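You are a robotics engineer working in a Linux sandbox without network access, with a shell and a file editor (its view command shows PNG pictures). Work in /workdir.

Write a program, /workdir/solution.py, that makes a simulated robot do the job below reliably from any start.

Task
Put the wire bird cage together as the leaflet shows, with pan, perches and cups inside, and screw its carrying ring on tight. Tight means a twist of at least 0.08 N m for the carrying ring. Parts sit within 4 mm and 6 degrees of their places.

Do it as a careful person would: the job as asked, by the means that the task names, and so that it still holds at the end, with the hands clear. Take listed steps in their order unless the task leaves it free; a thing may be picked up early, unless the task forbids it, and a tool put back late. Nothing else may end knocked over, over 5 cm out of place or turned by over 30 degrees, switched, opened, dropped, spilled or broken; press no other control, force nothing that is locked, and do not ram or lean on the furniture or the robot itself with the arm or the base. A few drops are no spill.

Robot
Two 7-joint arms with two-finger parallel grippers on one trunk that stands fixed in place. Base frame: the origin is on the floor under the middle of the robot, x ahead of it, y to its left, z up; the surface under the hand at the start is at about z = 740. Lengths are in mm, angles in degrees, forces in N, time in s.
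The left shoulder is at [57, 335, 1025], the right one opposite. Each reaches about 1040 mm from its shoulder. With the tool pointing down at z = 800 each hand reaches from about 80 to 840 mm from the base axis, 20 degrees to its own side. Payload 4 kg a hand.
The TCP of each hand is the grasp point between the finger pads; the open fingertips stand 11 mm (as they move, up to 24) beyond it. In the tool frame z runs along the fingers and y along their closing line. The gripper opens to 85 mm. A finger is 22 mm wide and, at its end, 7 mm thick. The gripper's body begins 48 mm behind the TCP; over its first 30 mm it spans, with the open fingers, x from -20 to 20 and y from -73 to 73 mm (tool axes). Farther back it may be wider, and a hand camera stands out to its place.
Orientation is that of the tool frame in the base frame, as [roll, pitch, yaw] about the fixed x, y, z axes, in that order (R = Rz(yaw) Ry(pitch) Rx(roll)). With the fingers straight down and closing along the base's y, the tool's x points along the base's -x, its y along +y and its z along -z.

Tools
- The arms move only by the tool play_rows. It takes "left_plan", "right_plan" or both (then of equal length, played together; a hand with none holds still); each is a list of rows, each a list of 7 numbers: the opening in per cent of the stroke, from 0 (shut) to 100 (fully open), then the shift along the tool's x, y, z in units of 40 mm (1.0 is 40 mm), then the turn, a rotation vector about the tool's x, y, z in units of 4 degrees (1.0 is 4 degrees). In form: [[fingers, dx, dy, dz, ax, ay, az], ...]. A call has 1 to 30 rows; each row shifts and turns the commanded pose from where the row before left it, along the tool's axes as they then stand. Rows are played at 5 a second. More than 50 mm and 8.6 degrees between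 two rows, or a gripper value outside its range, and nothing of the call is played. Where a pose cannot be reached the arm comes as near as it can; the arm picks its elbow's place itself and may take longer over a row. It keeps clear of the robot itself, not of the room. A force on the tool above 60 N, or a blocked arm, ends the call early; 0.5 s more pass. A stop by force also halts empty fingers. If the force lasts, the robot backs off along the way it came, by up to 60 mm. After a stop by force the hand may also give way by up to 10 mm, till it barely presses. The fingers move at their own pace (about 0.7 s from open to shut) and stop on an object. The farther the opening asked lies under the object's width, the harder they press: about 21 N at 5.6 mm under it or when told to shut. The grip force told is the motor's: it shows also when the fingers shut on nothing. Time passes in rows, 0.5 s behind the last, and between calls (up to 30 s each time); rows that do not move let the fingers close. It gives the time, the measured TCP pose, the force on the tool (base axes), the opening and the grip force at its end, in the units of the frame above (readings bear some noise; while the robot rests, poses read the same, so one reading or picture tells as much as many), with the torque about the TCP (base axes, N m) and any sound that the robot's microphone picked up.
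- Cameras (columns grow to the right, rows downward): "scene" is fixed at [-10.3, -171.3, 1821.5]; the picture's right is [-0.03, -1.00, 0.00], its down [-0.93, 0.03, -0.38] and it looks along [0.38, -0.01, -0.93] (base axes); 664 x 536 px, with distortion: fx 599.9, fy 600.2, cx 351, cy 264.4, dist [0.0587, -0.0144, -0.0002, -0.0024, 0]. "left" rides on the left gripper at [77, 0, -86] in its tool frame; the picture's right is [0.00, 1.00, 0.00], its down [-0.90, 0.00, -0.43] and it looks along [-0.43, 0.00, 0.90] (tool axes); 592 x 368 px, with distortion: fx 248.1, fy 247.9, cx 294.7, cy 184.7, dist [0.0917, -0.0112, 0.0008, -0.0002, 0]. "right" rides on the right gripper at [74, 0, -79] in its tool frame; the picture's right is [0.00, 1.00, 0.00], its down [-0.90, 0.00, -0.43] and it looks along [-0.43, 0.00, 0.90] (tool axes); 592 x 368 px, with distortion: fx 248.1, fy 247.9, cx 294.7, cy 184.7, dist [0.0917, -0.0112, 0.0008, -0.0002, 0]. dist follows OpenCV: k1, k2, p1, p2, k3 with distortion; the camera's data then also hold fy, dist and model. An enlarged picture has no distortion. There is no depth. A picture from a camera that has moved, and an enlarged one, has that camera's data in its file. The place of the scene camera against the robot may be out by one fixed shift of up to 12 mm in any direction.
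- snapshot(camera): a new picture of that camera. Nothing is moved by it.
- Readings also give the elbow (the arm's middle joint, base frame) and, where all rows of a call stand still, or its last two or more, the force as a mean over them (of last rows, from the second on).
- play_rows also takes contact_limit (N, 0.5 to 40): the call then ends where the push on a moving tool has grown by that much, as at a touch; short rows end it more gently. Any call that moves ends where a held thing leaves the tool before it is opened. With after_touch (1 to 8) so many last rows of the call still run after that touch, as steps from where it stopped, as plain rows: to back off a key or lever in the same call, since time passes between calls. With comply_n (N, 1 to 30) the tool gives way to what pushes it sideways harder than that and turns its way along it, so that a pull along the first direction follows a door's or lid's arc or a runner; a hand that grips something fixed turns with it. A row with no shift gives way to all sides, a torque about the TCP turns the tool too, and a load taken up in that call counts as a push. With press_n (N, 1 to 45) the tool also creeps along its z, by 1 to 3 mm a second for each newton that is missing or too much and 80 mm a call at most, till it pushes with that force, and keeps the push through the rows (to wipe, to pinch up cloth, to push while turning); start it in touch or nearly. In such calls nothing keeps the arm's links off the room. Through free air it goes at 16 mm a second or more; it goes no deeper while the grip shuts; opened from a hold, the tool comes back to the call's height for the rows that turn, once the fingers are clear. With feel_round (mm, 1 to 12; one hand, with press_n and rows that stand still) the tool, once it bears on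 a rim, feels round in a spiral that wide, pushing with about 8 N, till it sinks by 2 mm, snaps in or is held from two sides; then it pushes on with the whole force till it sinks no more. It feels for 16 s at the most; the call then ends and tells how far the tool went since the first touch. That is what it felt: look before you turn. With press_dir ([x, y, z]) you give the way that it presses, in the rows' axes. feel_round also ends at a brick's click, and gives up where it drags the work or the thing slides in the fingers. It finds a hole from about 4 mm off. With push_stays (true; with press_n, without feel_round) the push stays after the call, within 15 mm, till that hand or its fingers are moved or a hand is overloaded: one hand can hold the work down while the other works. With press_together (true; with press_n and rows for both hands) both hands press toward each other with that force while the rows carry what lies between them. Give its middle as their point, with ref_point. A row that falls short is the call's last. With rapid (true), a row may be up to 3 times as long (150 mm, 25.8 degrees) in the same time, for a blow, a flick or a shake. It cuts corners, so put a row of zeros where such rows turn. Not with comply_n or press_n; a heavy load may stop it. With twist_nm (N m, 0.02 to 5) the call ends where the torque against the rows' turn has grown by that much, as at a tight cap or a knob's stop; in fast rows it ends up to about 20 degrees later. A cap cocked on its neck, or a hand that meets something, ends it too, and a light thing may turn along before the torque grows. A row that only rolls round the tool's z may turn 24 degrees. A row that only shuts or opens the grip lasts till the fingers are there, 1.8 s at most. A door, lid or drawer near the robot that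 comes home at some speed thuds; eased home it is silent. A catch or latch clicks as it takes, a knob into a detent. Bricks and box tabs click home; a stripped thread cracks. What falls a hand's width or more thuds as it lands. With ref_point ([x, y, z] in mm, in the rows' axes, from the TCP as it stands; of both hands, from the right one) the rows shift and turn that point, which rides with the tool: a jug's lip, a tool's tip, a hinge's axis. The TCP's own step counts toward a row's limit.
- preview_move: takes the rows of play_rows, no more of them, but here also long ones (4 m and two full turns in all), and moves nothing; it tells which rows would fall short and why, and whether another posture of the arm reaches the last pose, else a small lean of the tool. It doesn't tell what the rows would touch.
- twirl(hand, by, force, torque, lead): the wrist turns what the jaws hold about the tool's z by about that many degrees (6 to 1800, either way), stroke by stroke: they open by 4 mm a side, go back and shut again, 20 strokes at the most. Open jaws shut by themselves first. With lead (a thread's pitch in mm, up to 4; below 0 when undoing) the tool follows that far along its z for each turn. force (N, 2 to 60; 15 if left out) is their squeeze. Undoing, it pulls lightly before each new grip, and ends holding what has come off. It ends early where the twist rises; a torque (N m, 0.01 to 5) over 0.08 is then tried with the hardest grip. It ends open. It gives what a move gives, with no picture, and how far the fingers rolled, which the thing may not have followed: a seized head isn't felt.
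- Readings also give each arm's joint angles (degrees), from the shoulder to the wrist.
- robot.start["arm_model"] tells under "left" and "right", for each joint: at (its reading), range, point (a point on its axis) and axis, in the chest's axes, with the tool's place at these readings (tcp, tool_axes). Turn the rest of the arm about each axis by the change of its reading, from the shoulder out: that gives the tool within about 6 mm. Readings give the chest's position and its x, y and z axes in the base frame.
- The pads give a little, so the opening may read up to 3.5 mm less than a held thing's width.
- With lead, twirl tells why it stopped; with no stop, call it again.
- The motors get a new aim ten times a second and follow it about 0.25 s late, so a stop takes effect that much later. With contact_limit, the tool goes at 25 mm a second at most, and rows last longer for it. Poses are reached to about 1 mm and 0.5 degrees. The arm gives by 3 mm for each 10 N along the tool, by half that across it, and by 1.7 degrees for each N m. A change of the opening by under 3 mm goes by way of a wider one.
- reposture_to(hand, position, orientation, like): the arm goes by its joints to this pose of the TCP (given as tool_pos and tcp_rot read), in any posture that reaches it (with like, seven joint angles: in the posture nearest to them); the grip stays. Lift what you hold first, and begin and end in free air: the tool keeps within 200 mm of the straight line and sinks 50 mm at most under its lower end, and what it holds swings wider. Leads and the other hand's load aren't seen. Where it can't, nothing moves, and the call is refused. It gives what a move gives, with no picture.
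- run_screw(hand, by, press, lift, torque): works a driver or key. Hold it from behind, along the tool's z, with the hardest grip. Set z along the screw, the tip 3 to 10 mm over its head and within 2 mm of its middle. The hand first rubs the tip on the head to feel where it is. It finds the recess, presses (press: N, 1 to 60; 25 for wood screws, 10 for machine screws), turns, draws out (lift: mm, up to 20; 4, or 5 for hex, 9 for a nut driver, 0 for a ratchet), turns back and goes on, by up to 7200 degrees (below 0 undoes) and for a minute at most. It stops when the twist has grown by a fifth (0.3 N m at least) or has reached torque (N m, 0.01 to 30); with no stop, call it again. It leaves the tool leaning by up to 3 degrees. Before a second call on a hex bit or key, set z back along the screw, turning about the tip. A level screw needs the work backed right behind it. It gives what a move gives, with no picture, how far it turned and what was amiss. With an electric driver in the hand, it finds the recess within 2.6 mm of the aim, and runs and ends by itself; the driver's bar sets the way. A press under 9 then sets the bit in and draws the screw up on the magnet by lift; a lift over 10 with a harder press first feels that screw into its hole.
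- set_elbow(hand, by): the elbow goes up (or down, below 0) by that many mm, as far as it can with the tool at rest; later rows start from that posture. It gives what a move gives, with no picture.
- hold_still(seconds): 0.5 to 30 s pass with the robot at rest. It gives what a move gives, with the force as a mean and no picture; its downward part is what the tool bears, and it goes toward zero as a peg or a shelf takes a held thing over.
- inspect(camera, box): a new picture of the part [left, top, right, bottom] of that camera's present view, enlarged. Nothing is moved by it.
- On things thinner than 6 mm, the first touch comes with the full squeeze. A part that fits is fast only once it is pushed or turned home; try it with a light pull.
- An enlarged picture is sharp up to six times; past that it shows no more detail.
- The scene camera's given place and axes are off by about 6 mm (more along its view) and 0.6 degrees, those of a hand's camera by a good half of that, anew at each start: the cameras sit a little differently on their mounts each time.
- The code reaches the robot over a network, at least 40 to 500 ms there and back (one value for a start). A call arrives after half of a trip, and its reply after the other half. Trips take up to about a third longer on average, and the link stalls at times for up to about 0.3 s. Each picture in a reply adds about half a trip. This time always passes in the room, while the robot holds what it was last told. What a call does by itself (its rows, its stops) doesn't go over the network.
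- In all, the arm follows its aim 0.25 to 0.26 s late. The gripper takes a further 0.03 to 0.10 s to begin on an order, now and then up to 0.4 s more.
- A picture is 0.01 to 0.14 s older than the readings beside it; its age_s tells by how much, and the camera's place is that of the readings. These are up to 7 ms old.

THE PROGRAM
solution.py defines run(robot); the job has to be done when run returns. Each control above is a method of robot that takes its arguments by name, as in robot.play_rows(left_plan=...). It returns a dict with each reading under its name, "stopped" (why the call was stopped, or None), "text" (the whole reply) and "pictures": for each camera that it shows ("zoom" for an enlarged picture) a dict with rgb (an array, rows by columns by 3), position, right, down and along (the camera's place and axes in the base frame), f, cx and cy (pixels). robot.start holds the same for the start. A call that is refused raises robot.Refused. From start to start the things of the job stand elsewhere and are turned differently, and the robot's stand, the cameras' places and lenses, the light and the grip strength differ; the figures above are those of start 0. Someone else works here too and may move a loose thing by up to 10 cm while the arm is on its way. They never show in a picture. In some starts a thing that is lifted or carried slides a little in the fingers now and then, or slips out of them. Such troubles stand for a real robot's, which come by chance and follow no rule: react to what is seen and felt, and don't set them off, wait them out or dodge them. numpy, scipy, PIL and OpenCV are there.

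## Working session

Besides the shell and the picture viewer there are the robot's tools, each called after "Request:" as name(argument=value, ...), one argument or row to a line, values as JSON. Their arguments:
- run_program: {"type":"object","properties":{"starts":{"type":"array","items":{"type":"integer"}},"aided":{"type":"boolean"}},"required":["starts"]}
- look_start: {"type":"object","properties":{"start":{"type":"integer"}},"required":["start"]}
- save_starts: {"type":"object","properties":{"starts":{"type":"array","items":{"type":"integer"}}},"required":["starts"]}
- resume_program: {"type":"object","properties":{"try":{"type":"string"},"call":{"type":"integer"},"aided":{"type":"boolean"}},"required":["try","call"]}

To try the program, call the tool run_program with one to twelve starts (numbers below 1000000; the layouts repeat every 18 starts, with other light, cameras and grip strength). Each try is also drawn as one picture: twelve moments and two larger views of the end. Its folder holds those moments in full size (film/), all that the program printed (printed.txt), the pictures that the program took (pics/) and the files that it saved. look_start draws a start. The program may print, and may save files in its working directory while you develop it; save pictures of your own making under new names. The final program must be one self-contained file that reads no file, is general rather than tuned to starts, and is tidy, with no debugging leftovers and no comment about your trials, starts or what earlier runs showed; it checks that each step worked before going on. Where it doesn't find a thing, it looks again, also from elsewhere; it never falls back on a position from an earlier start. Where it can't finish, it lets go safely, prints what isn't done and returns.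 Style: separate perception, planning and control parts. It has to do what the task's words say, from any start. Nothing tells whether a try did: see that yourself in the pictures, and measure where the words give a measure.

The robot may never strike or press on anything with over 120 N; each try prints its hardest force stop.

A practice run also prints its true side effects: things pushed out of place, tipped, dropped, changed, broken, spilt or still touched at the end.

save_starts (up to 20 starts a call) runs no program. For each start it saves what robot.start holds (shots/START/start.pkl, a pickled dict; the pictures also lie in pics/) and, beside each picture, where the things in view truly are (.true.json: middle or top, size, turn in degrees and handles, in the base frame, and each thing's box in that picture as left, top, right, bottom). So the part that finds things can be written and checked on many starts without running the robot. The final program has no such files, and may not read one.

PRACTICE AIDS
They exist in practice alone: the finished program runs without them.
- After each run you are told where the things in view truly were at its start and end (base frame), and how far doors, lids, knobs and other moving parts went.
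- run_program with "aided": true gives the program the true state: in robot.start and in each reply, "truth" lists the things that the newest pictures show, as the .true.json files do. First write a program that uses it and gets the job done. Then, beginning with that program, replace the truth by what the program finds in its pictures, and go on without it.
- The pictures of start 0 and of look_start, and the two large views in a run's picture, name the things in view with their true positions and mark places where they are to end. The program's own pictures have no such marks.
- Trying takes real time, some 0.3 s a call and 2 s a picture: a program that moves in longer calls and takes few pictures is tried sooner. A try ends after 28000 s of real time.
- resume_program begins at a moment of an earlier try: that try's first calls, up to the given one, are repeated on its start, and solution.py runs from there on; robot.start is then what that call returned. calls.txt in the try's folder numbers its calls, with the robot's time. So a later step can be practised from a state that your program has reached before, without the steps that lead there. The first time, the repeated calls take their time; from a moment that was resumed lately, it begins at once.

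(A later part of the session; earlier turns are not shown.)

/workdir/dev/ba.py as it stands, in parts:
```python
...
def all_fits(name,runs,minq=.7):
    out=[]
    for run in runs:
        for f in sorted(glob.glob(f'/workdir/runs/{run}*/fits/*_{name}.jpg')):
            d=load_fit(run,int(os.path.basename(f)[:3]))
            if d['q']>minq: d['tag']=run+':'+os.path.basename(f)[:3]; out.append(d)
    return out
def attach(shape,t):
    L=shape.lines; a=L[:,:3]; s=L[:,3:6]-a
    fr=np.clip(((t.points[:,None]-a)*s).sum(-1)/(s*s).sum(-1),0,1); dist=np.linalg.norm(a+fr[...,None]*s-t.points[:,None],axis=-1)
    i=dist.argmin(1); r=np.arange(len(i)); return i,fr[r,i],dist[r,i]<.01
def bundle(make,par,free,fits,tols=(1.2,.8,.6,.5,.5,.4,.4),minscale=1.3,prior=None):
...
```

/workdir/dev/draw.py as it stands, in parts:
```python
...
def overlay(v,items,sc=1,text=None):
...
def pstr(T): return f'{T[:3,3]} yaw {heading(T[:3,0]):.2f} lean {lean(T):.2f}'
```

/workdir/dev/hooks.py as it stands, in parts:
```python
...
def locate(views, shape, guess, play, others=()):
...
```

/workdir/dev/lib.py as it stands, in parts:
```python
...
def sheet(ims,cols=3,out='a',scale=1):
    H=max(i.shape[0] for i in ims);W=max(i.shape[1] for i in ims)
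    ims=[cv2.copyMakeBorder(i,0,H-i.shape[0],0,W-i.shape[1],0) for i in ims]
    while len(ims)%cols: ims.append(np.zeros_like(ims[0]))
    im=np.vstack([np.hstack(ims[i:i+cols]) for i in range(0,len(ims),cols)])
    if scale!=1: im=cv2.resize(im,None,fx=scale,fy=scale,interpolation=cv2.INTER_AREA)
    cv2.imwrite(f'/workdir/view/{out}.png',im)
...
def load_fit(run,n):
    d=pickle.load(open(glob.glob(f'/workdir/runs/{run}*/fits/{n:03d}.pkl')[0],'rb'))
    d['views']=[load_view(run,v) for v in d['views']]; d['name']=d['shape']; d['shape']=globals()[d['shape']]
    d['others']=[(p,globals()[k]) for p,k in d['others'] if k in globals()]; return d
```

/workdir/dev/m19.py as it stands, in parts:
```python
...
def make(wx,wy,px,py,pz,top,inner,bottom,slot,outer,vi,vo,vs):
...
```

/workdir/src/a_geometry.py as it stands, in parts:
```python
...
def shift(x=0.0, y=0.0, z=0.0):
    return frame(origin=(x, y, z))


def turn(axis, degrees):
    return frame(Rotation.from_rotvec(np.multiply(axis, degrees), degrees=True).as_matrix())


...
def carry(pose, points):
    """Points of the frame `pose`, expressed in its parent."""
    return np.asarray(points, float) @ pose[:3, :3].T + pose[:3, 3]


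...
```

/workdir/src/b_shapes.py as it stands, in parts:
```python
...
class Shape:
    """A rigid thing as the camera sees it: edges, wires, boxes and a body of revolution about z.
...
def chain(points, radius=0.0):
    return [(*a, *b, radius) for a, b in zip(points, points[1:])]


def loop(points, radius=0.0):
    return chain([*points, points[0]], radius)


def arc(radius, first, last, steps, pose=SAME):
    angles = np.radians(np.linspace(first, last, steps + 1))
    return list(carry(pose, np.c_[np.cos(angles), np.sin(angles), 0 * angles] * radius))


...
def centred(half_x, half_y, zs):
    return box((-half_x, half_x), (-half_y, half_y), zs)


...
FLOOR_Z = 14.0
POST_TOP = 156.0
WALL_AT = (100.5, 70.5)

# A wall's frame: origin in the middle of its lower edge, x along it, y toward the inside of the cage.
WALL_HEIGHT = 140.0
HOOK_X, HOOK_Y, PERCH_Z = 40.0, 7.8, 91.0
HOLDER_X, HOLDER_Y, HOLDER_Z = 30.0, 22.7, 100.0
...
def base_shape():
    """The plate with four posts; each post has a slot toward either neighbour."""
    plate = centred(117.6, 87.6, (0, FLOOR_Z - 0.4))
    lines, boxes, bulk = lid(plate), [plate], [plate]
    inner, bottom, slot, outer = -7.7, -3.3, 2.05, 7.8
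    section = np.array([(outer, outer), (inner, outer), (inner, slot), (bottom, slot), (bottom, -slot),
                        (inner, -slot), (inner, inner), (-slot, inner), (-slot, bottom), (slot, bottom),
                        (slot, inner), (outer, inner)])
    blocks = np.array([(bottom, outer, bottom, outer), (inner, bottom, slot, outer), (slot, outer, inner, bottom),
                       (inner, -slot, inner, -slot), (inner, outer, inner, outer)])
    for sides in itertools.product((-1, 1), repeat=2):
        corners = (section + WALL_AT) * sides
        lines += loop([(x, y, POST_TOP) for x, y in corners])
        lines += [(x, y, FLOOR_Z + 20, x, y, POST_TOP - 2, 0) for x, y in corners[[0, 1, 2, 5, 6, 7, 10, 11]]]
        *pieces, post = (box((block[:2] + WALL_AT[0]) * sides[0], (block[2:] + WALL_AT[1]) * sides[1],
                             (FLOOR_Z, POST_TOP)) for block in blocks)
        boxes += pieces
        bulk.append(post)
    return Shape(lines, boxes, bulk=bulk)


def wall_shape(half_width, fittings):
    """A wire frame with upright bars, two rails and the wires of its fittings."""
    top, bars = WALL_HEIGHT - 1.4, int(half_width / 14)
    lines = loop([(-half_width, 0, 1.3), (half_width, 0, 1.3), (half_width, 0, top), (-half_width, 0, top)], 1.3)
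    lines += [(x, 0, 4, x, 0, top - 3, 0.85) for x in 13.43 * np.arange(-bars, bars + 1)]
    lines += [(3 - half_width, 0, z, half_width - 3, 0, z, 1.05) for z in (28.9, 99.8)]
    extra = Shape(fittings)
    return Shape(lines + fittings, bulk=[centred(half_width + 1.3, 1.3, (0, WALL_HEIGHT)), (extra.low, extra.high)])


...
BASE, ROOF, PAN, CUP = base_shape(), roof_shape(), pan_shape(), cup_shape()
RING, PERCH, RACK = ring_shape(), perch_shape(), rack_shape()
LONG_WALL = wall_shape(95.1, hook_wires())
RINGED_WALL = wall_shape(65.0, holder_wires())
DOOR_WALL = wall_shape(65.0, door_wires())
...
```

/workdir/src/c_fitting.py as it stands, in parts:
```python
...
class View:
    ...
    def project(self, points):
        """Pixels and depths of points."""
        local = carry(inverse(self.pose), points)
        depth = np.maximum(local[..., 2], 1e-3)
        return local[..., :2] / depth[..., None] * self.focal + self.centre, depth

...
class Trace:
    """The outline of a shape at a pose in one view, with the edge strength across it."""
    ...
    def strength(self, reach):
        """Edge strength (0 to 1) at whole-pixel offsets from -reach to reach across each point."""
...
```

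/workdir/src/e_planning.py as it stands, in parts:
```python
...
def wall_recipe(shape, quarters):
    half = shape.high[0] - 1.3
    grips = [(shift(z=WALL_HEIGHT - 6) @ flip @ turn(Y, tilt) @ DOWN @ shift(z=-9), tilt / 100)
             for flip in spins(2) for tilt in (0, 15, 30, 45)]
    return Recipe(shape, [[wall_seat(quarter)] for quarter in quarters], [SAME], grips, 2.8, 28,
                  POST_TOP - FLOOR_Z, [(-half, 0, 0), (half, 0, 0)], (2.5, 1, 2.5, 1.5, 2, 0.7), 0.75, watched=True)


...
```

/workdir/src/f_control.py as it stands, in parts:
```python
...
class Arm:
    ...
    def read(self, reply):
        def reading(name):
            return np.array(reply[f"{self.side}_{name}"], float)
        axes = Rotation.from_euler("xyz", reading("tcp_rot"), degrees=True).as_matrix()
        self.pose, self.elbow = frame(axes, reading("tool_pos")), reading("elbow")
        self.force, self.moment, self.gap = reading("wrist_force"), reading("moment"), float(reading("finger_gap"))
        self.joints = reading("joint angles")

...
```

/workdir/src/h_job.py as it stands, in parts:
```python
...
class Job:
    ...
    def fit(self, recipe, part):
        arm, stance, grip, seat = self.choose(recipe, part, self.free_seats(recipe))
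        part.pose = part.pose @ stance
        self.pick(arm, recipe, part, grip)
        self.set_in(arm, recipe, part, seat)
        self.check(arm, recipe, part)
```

View /workdir/view/a.png

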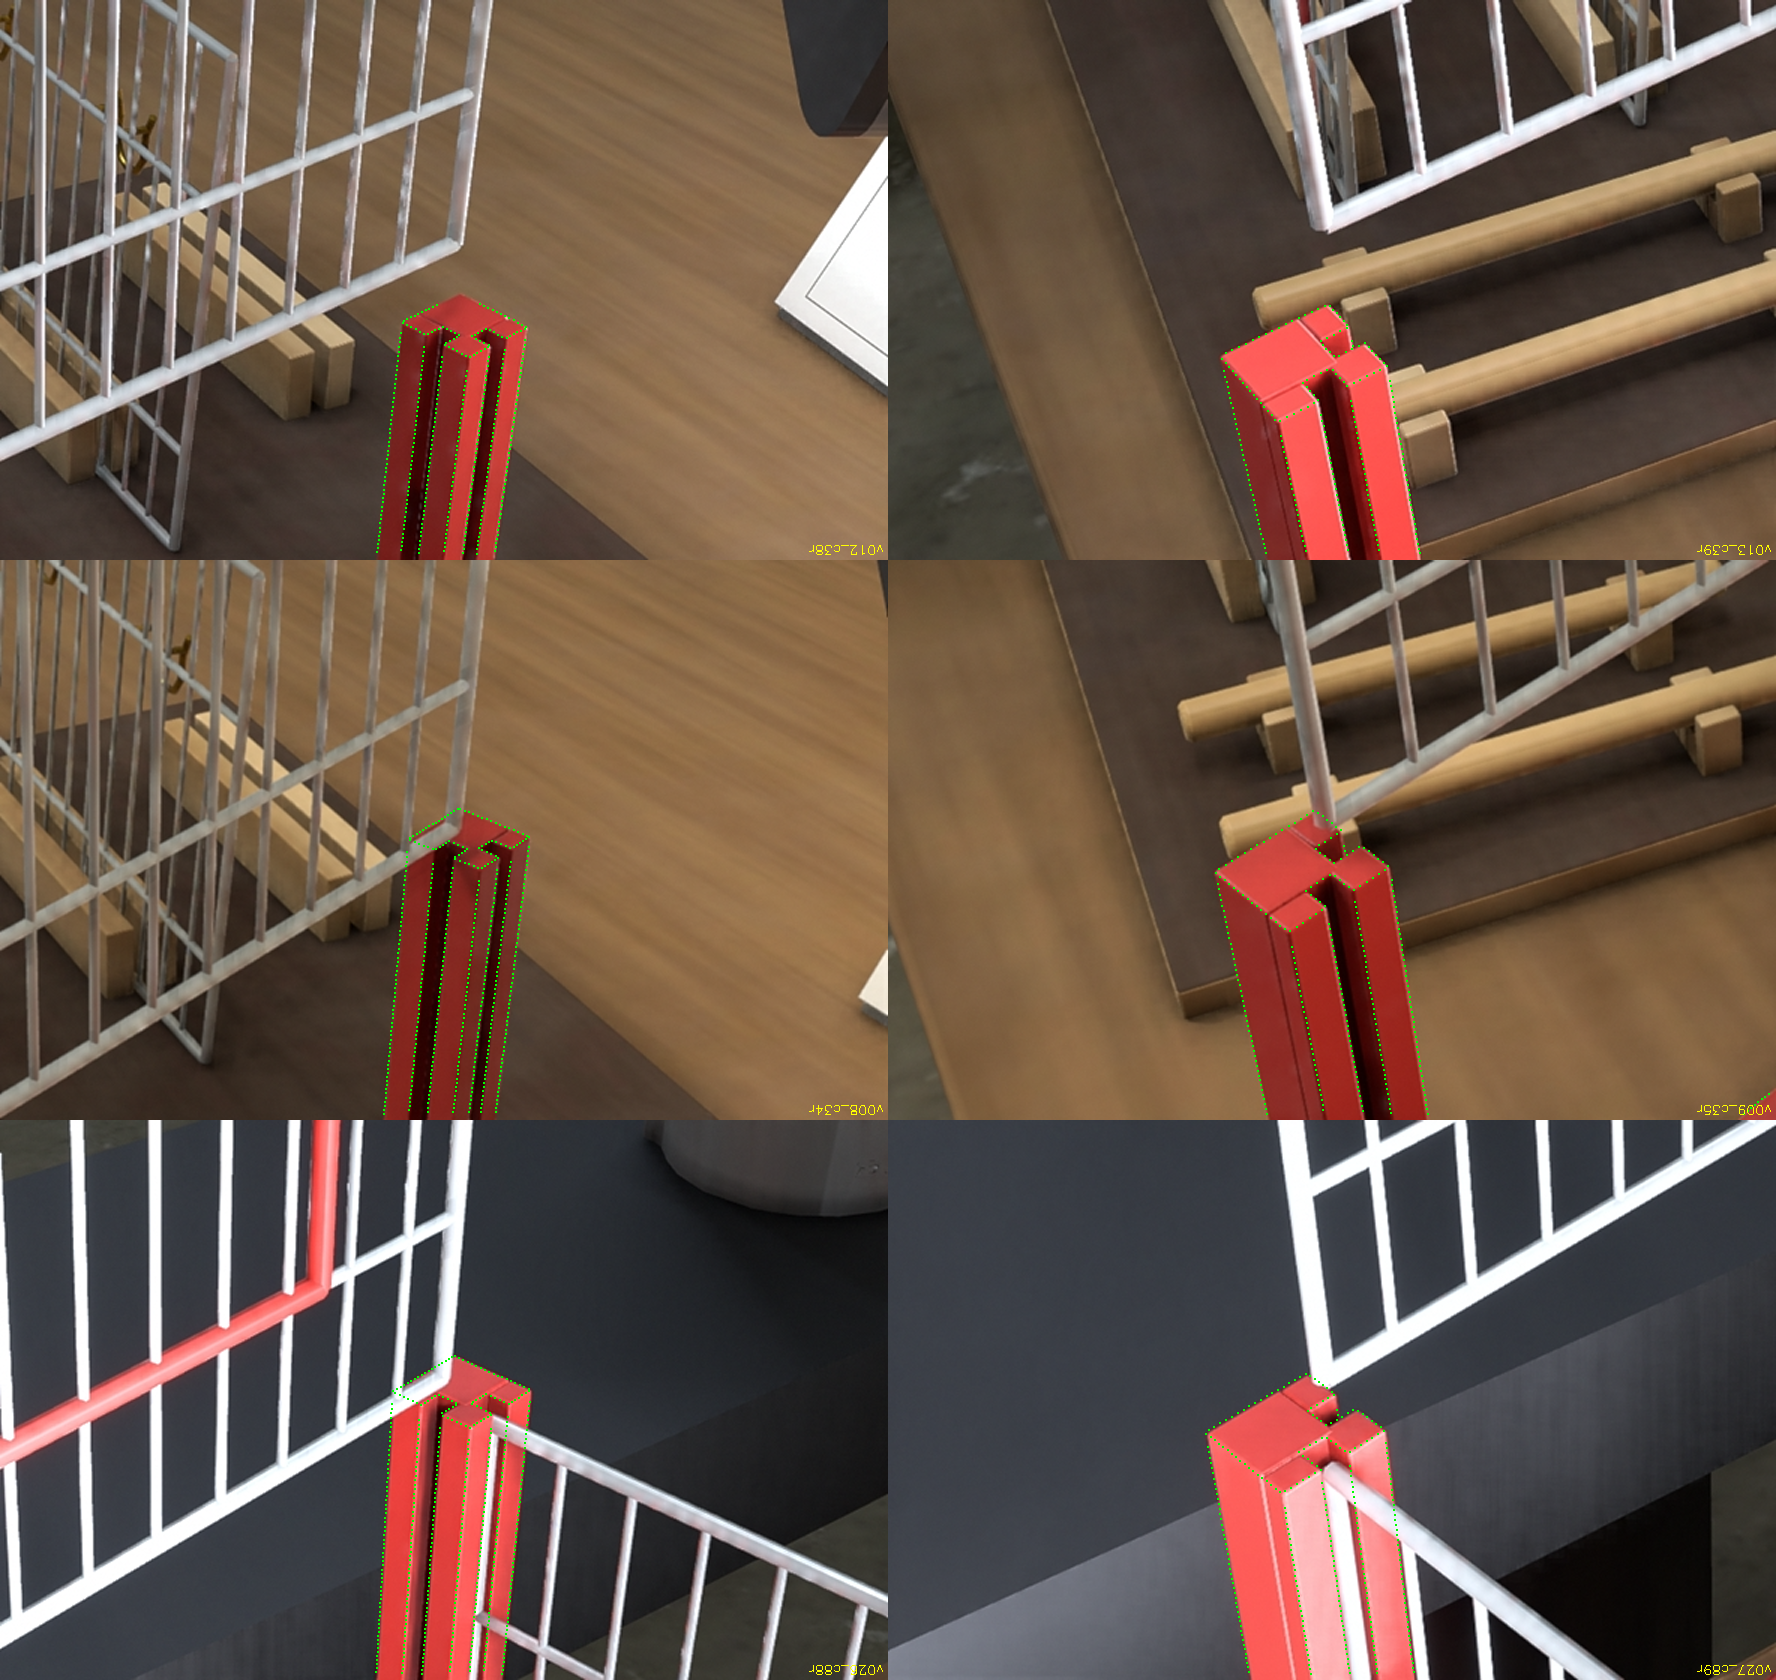

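```bash
cd /workdir/dev; cat > m20.py <<'PYEOF'
from ba import *
exec(open('m19.py').read().split("runs=")[0].split('\n',1)[1])
F=all_fits('BASE',['014','015_start7','015_start12'])
d=[x for x in F if len(x['views'])==1]
P=dict(wx=100,wy=70,px=118,py=88,pz=14,top=156,inner=-7.9,bottom=-3.45,slot=2.12,outer=7.9,vi=0,vo=0,vs=0)
ims=[]
for x in (d[0],d[4],d[-1]):
    v=x['views'][0]
    bundle(make,P,['slot'],[x],minscale=.3,tols=(1,.6,.5))
    px=v.project(carry(x['pose'],[(a*118,b*88,z) for a in(-1,1) for b in(-1,1) for z in (0,14)]))[0]*4
    x0,y0=np.maximum(px.min(0).astype(int)-20,0); x1,y1=px.max(0).astype(int)+20
    im=overlay(v,[(make(**P),x['pose'])],sc=4); ims.append(im[y0:y1,x0:x1][::-1,::-1].copy())
sheet(ims,cols=2)
PYEOF
python3 m20.py
```

```text
1 med 0.084 {'slot': 3.13}
0.6 med 0.109 {'slot': 4.12}
0.5 med 0.109 {'slot': 4.16}
sigma {'slot': 0.299}
1 med 0.147 {'slot': 1.93}
0.6 med 0.157 {'slot': 1.92}
0.5 med 0.153 {'slot': 1.92}
sigma {'slot': 0.057}
1 med 0.349 {'slot': 1.84}
0.6 med 0.355 {'slot': 1.84}
0.5 med 0.35 {'slot': 1.85}
sigma {'slot': 0.042}
```

View /workdir/view/a.png

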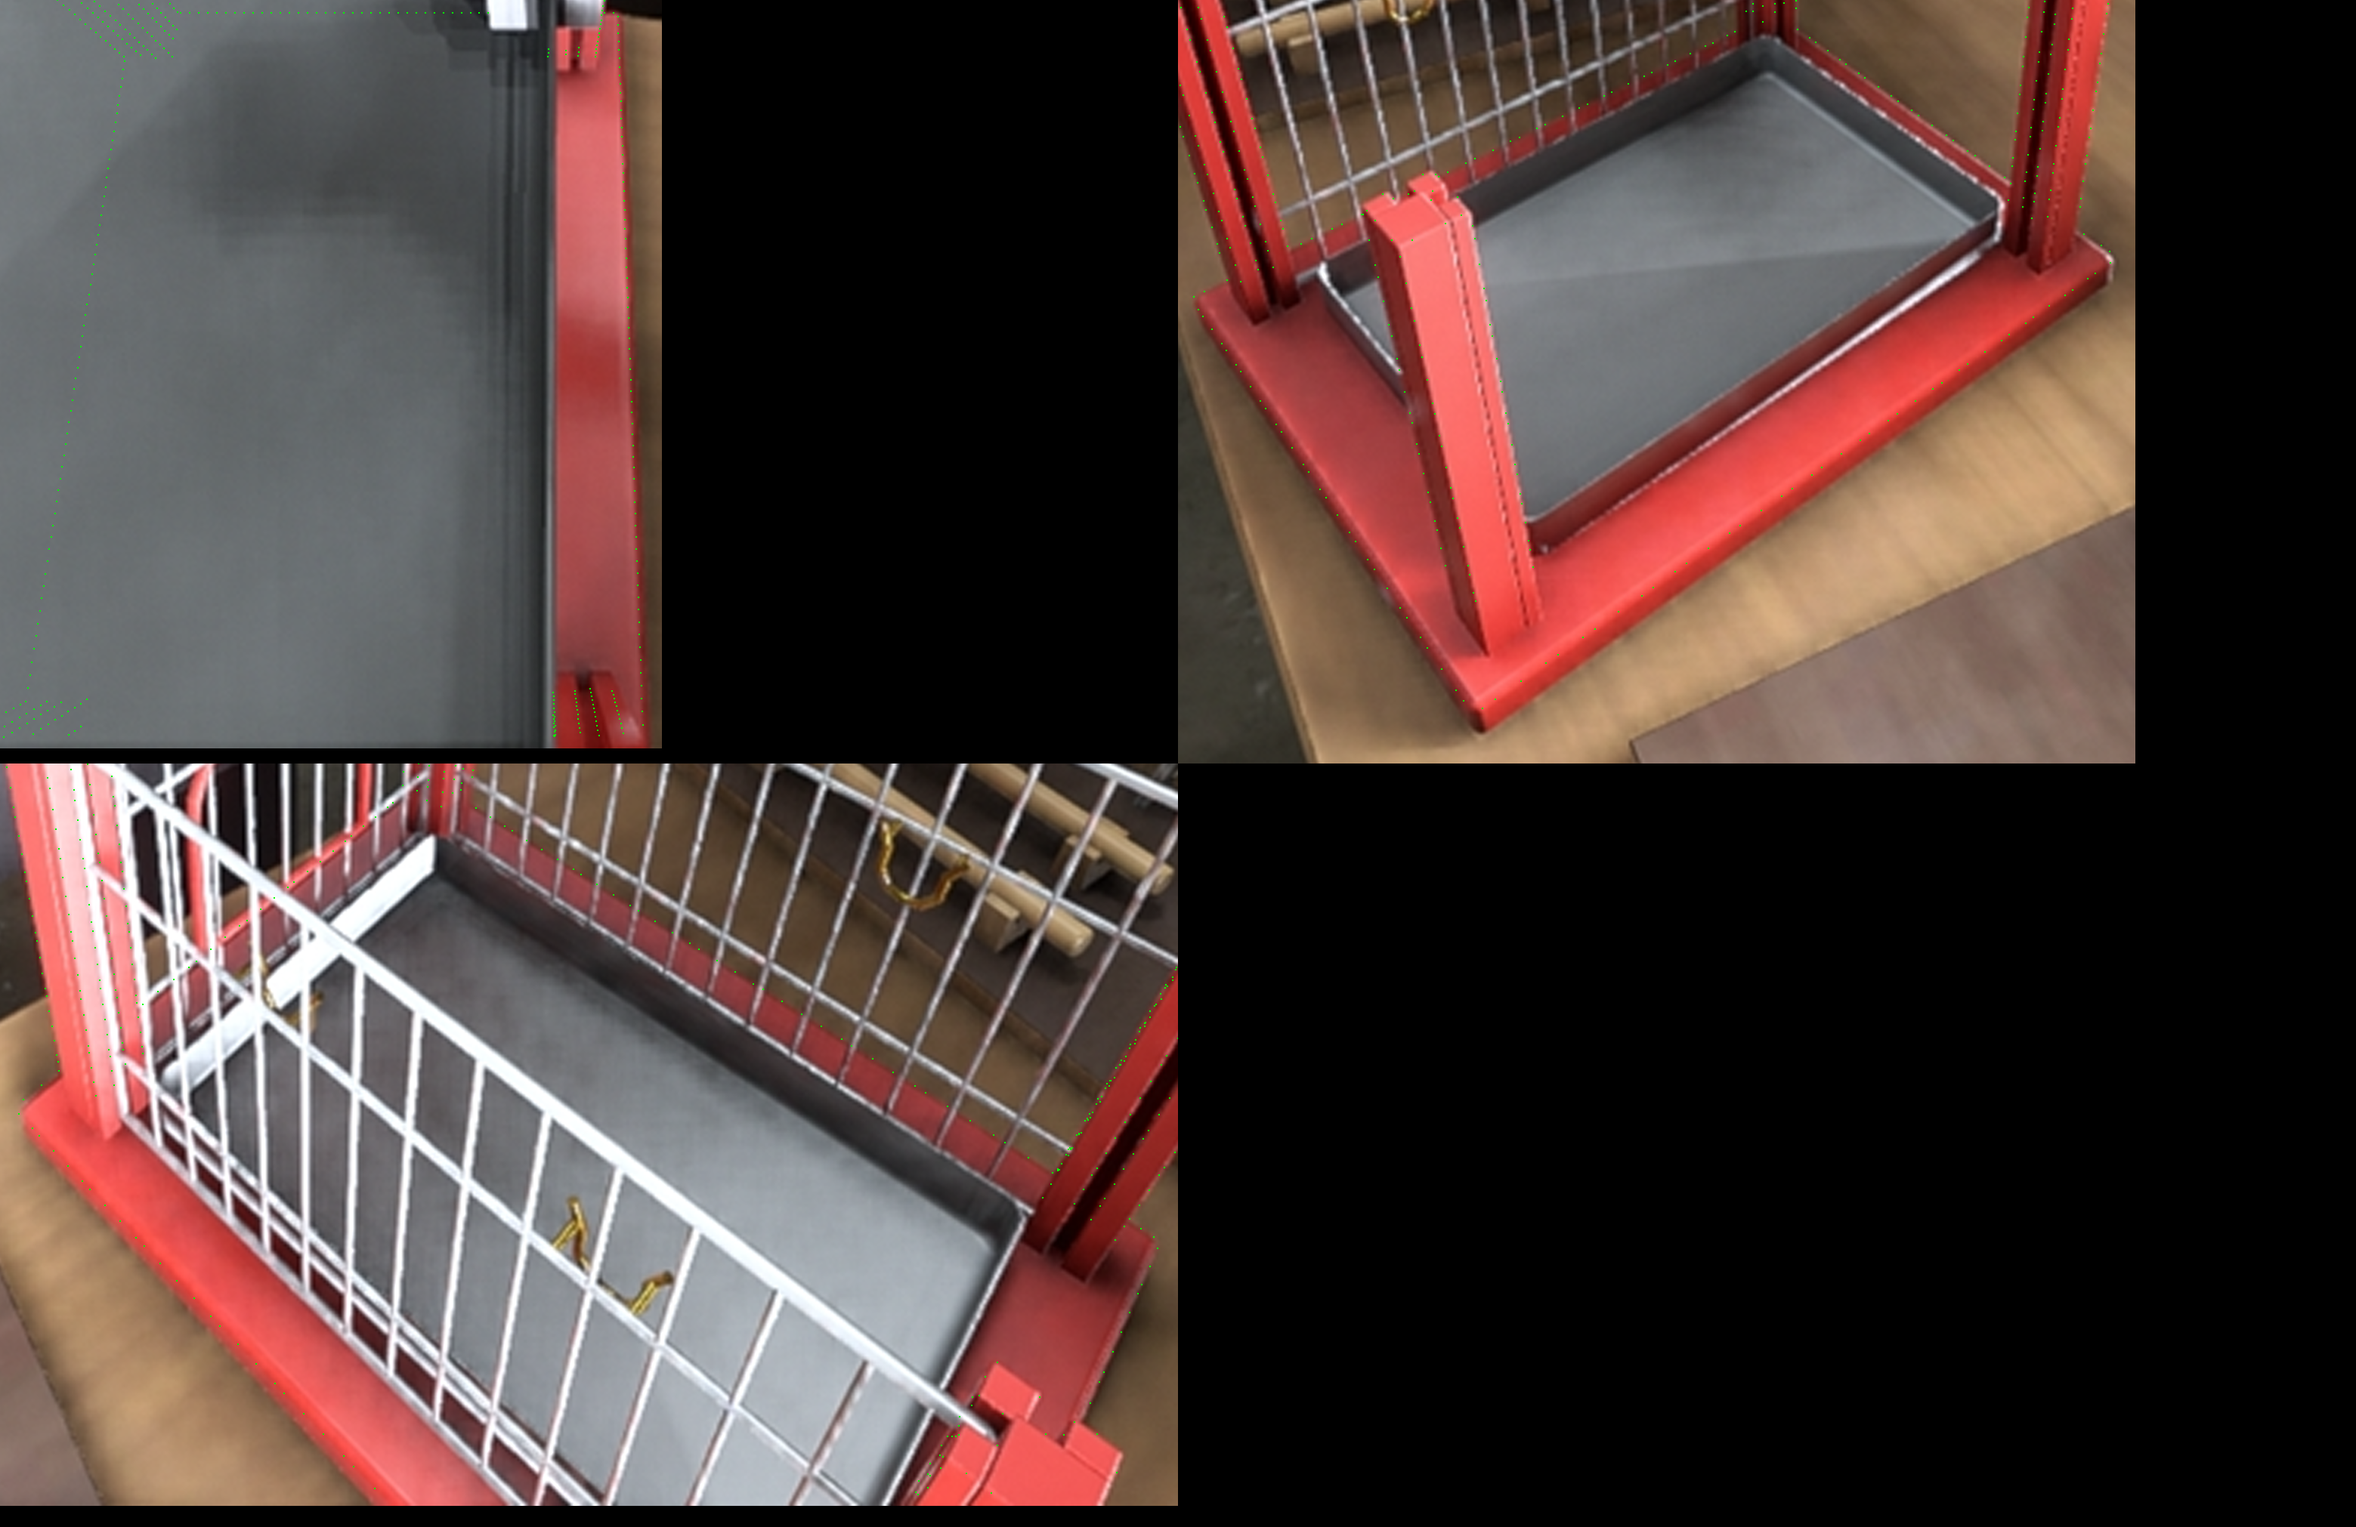

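```bash
cd /workdir/dev; cat > m21.py <<'PYEOF'
from ba import *
ims=[]
for run,n in (('015_start12',2),('015_start12',3),('015_start12',6),('015_start7',3)):
    x=load_fit(run,n); v=x['views'][0]; sc=1.3 if n==2 else 3
    px=v.project(carry(x['pose'],PAN.corners))[0]*sc
    x0,y0=np.maximum(px.min(0).astype(int)-20,0); x1,y1=px.max(0).astype(int)+20
    im=overlay(v,[(PAN,x['pose'])],sc=sc); ims.append(im[y0:y1,x0:x1][::-1,::-1].copy())
sheet(ims,cols=2)
PYEOF
python3 m21.py
```

```text
(no output)
```

View /workdir/view/a.png

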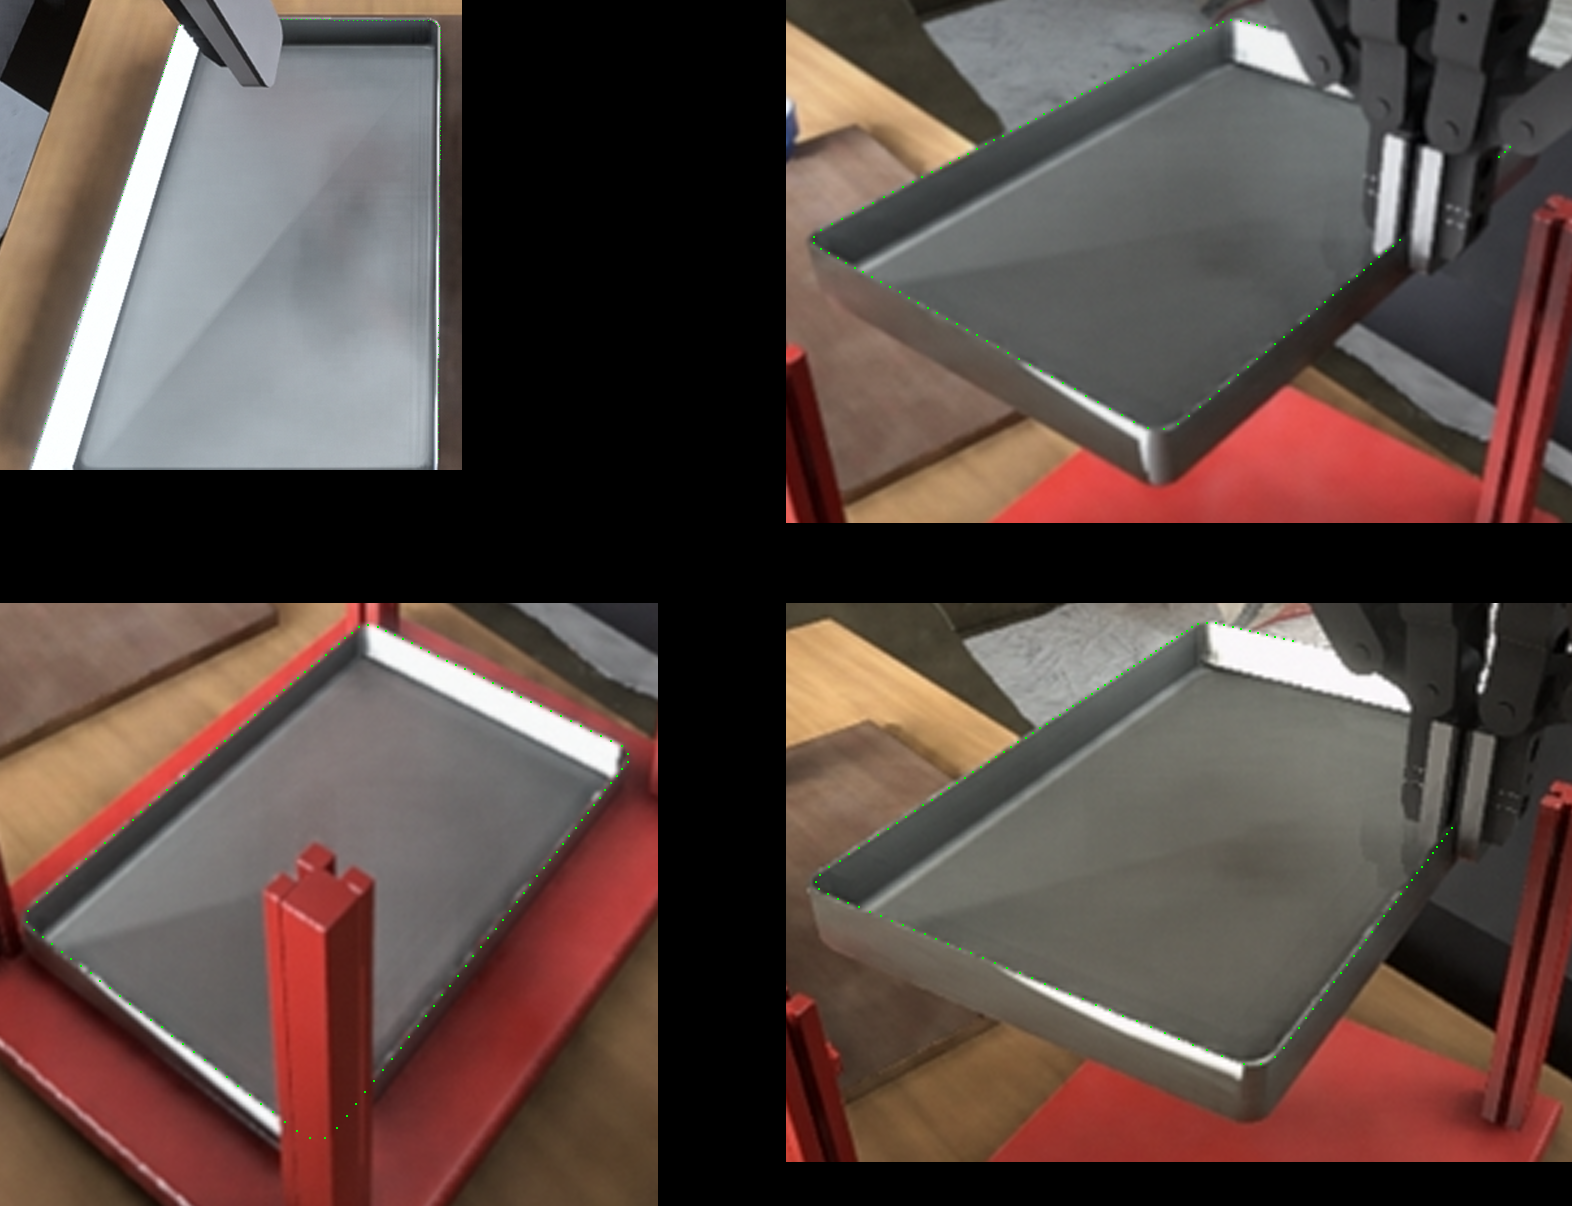

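```bash
cd /workdir/dev; cat > m22.py <<'PYEOF'
from ba import *
def make(hw,top,bot,pitch,r1,r2,dw,dz,dc,dy,bars=4):
    lines=[(-hw,0,3,-hw,0,top-2,1.35),(hw,0,3,hw,0,top-2,1.35),(2-hw,0,top,hw-2,0,top,1.35),(2-hw,0,bot,hw-2,0,bot,1.35)]
    lines += [(x, 0, 4, x, 0, top - 3, 0.85) for x in pitch * np.arange(-bars, bars + 1)]
    lines += [(3 - hw, 0, z, hw - 3, 0, z, 1.05) for z in (r1,r2)]
    lines += loop([(dw, dy, dz), *arc(dw, 0, 180, 12, shift(y=dy,z=dc) @ turn(X, 90)), (-dw, dy, dz)], 1.6)
    return Shape(lines)
runs=['014','015_start7','015_start12']
F=all_fits('DOOR_WALL',runs); print(len(F))
par=bundle(make,dict(hw=64.5,top=138.7,bot=1.3,pitch=13.37,r1=30,r2=100.2,dw=33.4,dz=30,dc=80.3,dy=0),['hw','pitch','r1','r2','dw','dz','dc'],F,minscale=.9,tols=(1.2,.8,.6,.5,.4))
def make2(hw,top,bot,pitch,r1,r2,rf,rb,rr,bars=6):
    lines=[(-hw,0,3,-hw,0,top-2,rf),(hw,0,3,hw,0,top-2,rf),(2-hw,0,top,hw-2,0,top,rf),(2-hw,0,bot,hw-2,0,bot,rf)]
    lines += [(x, 0, 4, x, 0, top - 3, rb) for x in pitch * np.arange(-bars, bars + 1)]
    lines += [(3 - hw, 0, z, hw - 3, 0, z, rr) for z in (r1,r2)]
    return Shape(lines)
F=all_fits('LONG_WALL',runs); P=dict(hw=94.5,top=138.7,bot=1.3,pitch=13.37,r1=30,r2=100.2,rf=1.35,rb=.85,rr=1.05)
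par=bundle(make2,P,['hw','pitch','r1','r2'],F,minscale=.9,tols=(1.2,.8,.6,.5,.4))
# radii: mean edge strength against assumed radius, close-ups only
for key,sel in (('rf',[0,1]),('rf',[3]),('rb',range(4,17)),('rr',[17])):
    row=[]
    for r in np.arange(.6,1.9,.1):
        sh=make2(**dict(par,**{key:r})); tot=[]
        for d in F:
            for v in d['views'][1:]:
                t=Trace(v,sh,d['pose'])
                if len(t)<8: continue
                i,_,_=attach(sh,t); tot+=list(t.strength(1).max(1)[np.isin(i,sel)])
        row.append(f'{r:.1f}:{np.mean(tot):.2f}')
    print(key,list(sel)[:2],' '.join(row))
PYEOF
python3 m22.py
```

```text
6
1.2 med 0.082 {'hw': 64.91, 'pitch': 13.42, 'r1': 29.85, 'r2': 99.94, 'dw': 33.67, 'dz': 29.66, 'dc': 79.52}
0.8 med 0.075 {'hw': 64.92, 'pitch': 13.42, 'r1': 30.05, 'r2': 100.02, 'dw': 33.71, 'dz': 29.65, 'dc': 79.49}
0.6 med 0.071 {'hw': 64.92, 'pitch': 13.42, 'r1': 30.06, 'r2': 100.02, 'dw': 33.72, 'dz': 29.66, 'dc': 79.5}
0.5 med 0.073 {'hw': 64.92, 'pitch': 13.42, 'r1': 30.05, 'r2': 100.02, 'dw': 33.72, 'dz': 29.66, 'dc': 79.49}
0.4 med 0.072 {'hw': 64.92, 'pitch': 13.42, 'r1': 30.03, 'r2': 100.02, 'dw': 33.72, 'dz': 29.66, 'dc': 79.5}
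sigma {'hw': 0.091, 'pitch': 0.02, 'r1': 0.039, 'r2': 0.072, 'dw': 0.07, 'dz': 0.041, 'dc': 0.129}
1.2 med 0.079 {'hw': 94.64, 'pitch': 13.37, 'r1': 29.85, 'r2': 100.05}
0.8 med 0.078 {'hw': 94.5, 'pitch': 13.34, 'r1': 29.89, 'r2': 100.07}
0.6 med 0.076 {'hw': 94.5, 'pitch': 13.35, 'r1': 29.89, 'r2': 100.08}
0.5 med 0.076 {'hw': 94.51, 'pitch': 13.35, 'r1': 29.89, 'r2': 100.07}
0.4 med 0.077 {'hw': 94.5, 'pitch': 13.35, 'r1': 29.89, 'r2': 100.07}
sigma {'hw': 0.035, 'pitch': 0.005, 'r1': 0.011, 'r2': 0.029}
rf [0, 1] 0.6:0.37 0.7:0.36 0.8:0.36 0.9:0.39 1.0:0.44 1.1:0.49 1.2:0.52 1.3:0.54 1.4:0.58 1.5:0.62 1.6:0.62 1.7:0.59 1.8:0.53
rf [3] 0.6:0.36 0.7:0.41 0.8:0.48 0.9:0.54 1.0:0.59 1.1:0.63 1.2:0.67 1.3:0.71 1.4:0.73 1.5:0.73 1.6:0.71 1.7:0.67 1.8:0.60
rb [4, 5] 0.6:0.59 0.7:0.62 0.8:0.64 0.9:0.63 1.0:0.60 1.1:0.54 1.2:0.47 1.3:0.39 1.4:0.33 1.5:0.28 1.6:0.24 1.7:0.22 1.8:0.20
rr [17] 0.6:0.53 0.7:0.59 0.8:0.64 0.9:0.69 1.0:0.71 1.1:0.71 1.2:0.68 1.3:0.63 1.4:0.56 1.5:0.47 1.6:0.39 1.7:0.33 1.8:0.27
```

```bash
cd /workdir; python3 - <<'PYEOF'
p='src/b_shapes.py'; s=open(p).read()
s=s.replace("WALL_AT = (100.5, 70.5)","WALL_AT = (100.0, 70.0)")
s=s.replace("""    plate = centred(117.6, 87.6, (0, FLOOR_Z - 0.4))
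""","""    plate = centred(117.1, 87.1, (0, FLOOR_Z - 0.9))
""")
s=s.replace("inner, bottom, slot, outer = -7.7, -3.3, 2.05, 7.8","inner, bottom, slot, outer = -7.9, -3.45, 2.12, 7.9")
s=s.replace("""    top, bars = WALL_HEIGHT - 1.4, int(half_width / 14)
    lines = loop([(-half_width, 0, 1.3), (half_width, 0, 1.3), (half_width, 0, top), (-half_width, 0, top)], 1.3)
    lines += [(x, 0, 4, x, 0, top - 3, 0.85) for x in 13.43 * np.arange(-bars, bars + 1)]
    lines += [(3 - half_width, 0, z, half_width - 3, 0, z, 1.05) for z in (28.9, 99.8)]
    extra = Shape(fittings)
    return Shape(lines + fittings, bulk=[centred(half_width + 1.3, 1.3, (0, WALL_HEIGHT)), (extra.low, extra.high)])
""","""    end, top, bars = half_width - WIRE, WALL_HEIGHT - WIRE, int(half_width / 14)
    lines = loop([(-end, 0, WIRE), (end, 0, WIRE), (end, 0, top), (-end, 0, top)], WIRE)
    lines += [(x, 0, 4, x, 0, top - 3, 0.8) for x in 13.31 * np.arange(-bars, bars + 1)]
    lines += [(3 - end, 0, z, end - 3, 0, z, 1.05) for z in (30, 100)]
    extra = Shape(fittings)
    return Shape(lines + fittings, bulk=[centred(half_width, WIRE, (0, WALL_HEIGHT)), (extra.low, extra.high)])
""")
s=s.replace("WALL_HEIGHT = 140.0\n","WALL_HEIGHT, WIRE = 140.0, 1.5\n")
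s=s.replace("wall_shape(95.1,","wall_shape(95.75,").replace("wall_shape(65.0,","wall_shape(65.75,")
open(p,'w').write(s)
p='src/e_planning.py'; s=open(p).read()
s=s.replace("half = shape.high[0] - 1.3","half = shape.high[0] - WIRE")
open(p,'w').write(s)
PYEOF
cd dev; cat > m22.py <<'PYEOF'
from ba import *
def wall(hw,pitch,bars):
    top=138.5;bot=1.5
    lines=[(-hw,0,3,-hw,0,top-2,1.5),(hw,0,3,hw,0,top-2,1.5),(2-hw,0,top,hw-2,0,top,1.5),(2-hw,0,bot,hw-2,0,bot,1.5)]
    lines += [(x, 0, 4, x, 0, top - 3, 0.8) for x in pitch * np.arange(-bars, bars + 1)]
    return lines+[(3 - hw, 0, z, hw - 3, 0, z, 1.05) for z in (30,100)]
def make(hw,pitch,dw,dz,dc,dy):
    return Shape(wall(hw,pitch,4)+loop([(dw, dy, dz), *arc(dw, 0, 180, 12, shift(y=dy,z=dc) @ turn(X, 90)), (-dw, dy, dz)], 1.9))
runs=['014','015_start7','015_start12']
F=all_fits('DOOR_WALL',runs)
par=bundle(make,dict(hw=64.25,pitch=13.31,dw=33.4,dz=30,dc=80.3,dy=0),['hw','pitch','dw','dz','dc'],F,minscale=.9,tols=(1.2,.6,.4))
def make(hw,pitch,hx,hy,hz,hr):
    bend = [(-9.5, 0, 11), *arc(hr, 180, 360, 6, turn(X, 90)), (9.5, 0, 11)]
    return Shape(wall(hw,pitch,6)+[line for x in (-hx, hx) for line in chain(list(carry(shift(x, hy, hz), bend)), 1.0)])
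F=all_fits('LONG_WALL',runs)
par=bundle(make,dict(hw=94.25,pitch=13.31,hx=40,hy=7.8,hz=92,hr=6.8),['hw','pitch','hx','hy','hz','hr'],F,minscale=.9,tols=(1.2,.6,.4))
d=load_fit('015_start12',32); fit=locate(d['views'],RINGED_WALL,d['guess'],d['play'],d['others']); print(fit.quality,pstr(fit.pose),pstr(d['guess']))
sheet([overlay(d['views'][0],[(RINGED_WALL,fit.pose)],sc=2)],cols=1)
PYEOF
python3 m22.py
```

```text
1.2 med 0.083 {'hw': 64.83, 'pitch': 13.41, 'dw': 33.38, 'dz': 30.02, 'dc': 79.79}
0.6 med 0.082 {'hw': 64.9, 'pitch': 13.42, 'dw': 33.44, 'dz': 29.95, 'dc': 79.7}
0.4 med 0.076 {'hw': 64.89, 'pitch': 13.42, 'dw': 33.45, 'dz': 29.96, 'dc': 79.74}
sigma {'hw': 0.088, 'pitch': 0.019, 'dw': 0.067, 'dz': 0.036, 'dc': 0.125}
1.2 med 0.075 {'hw': 94.36, 'pitch': 13.31, 'hx': 39.56, 'hy': 7.94, 'hz': 92.63, 'hr': 6.5}
0.6 med 0.07 {'hw': 94.4, 'pitch': 13.32, 'hx': 39.57, 'hy': 7.86, 'hz': 92.36, 'hr': 6.2}
0.4 med 0.069 {'hw': 94.4, 'pitch': 13.32, 'hx': 39.67, 'hy': 7.87, 'hz': 91.85, 'hr': 5.75}
sigma {'hw': 0.033, 'pitch': 0.005, 'hx': 0.061, 'hy': 0.052, 'hz': 0.197, 'hr': 0.142}
0.6016666666666667 [427.23 216.2  752.16] yaw -92.45 lean 6.79 [429.13 216.41 749.49] yaw -93.00 lean 6.00
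```

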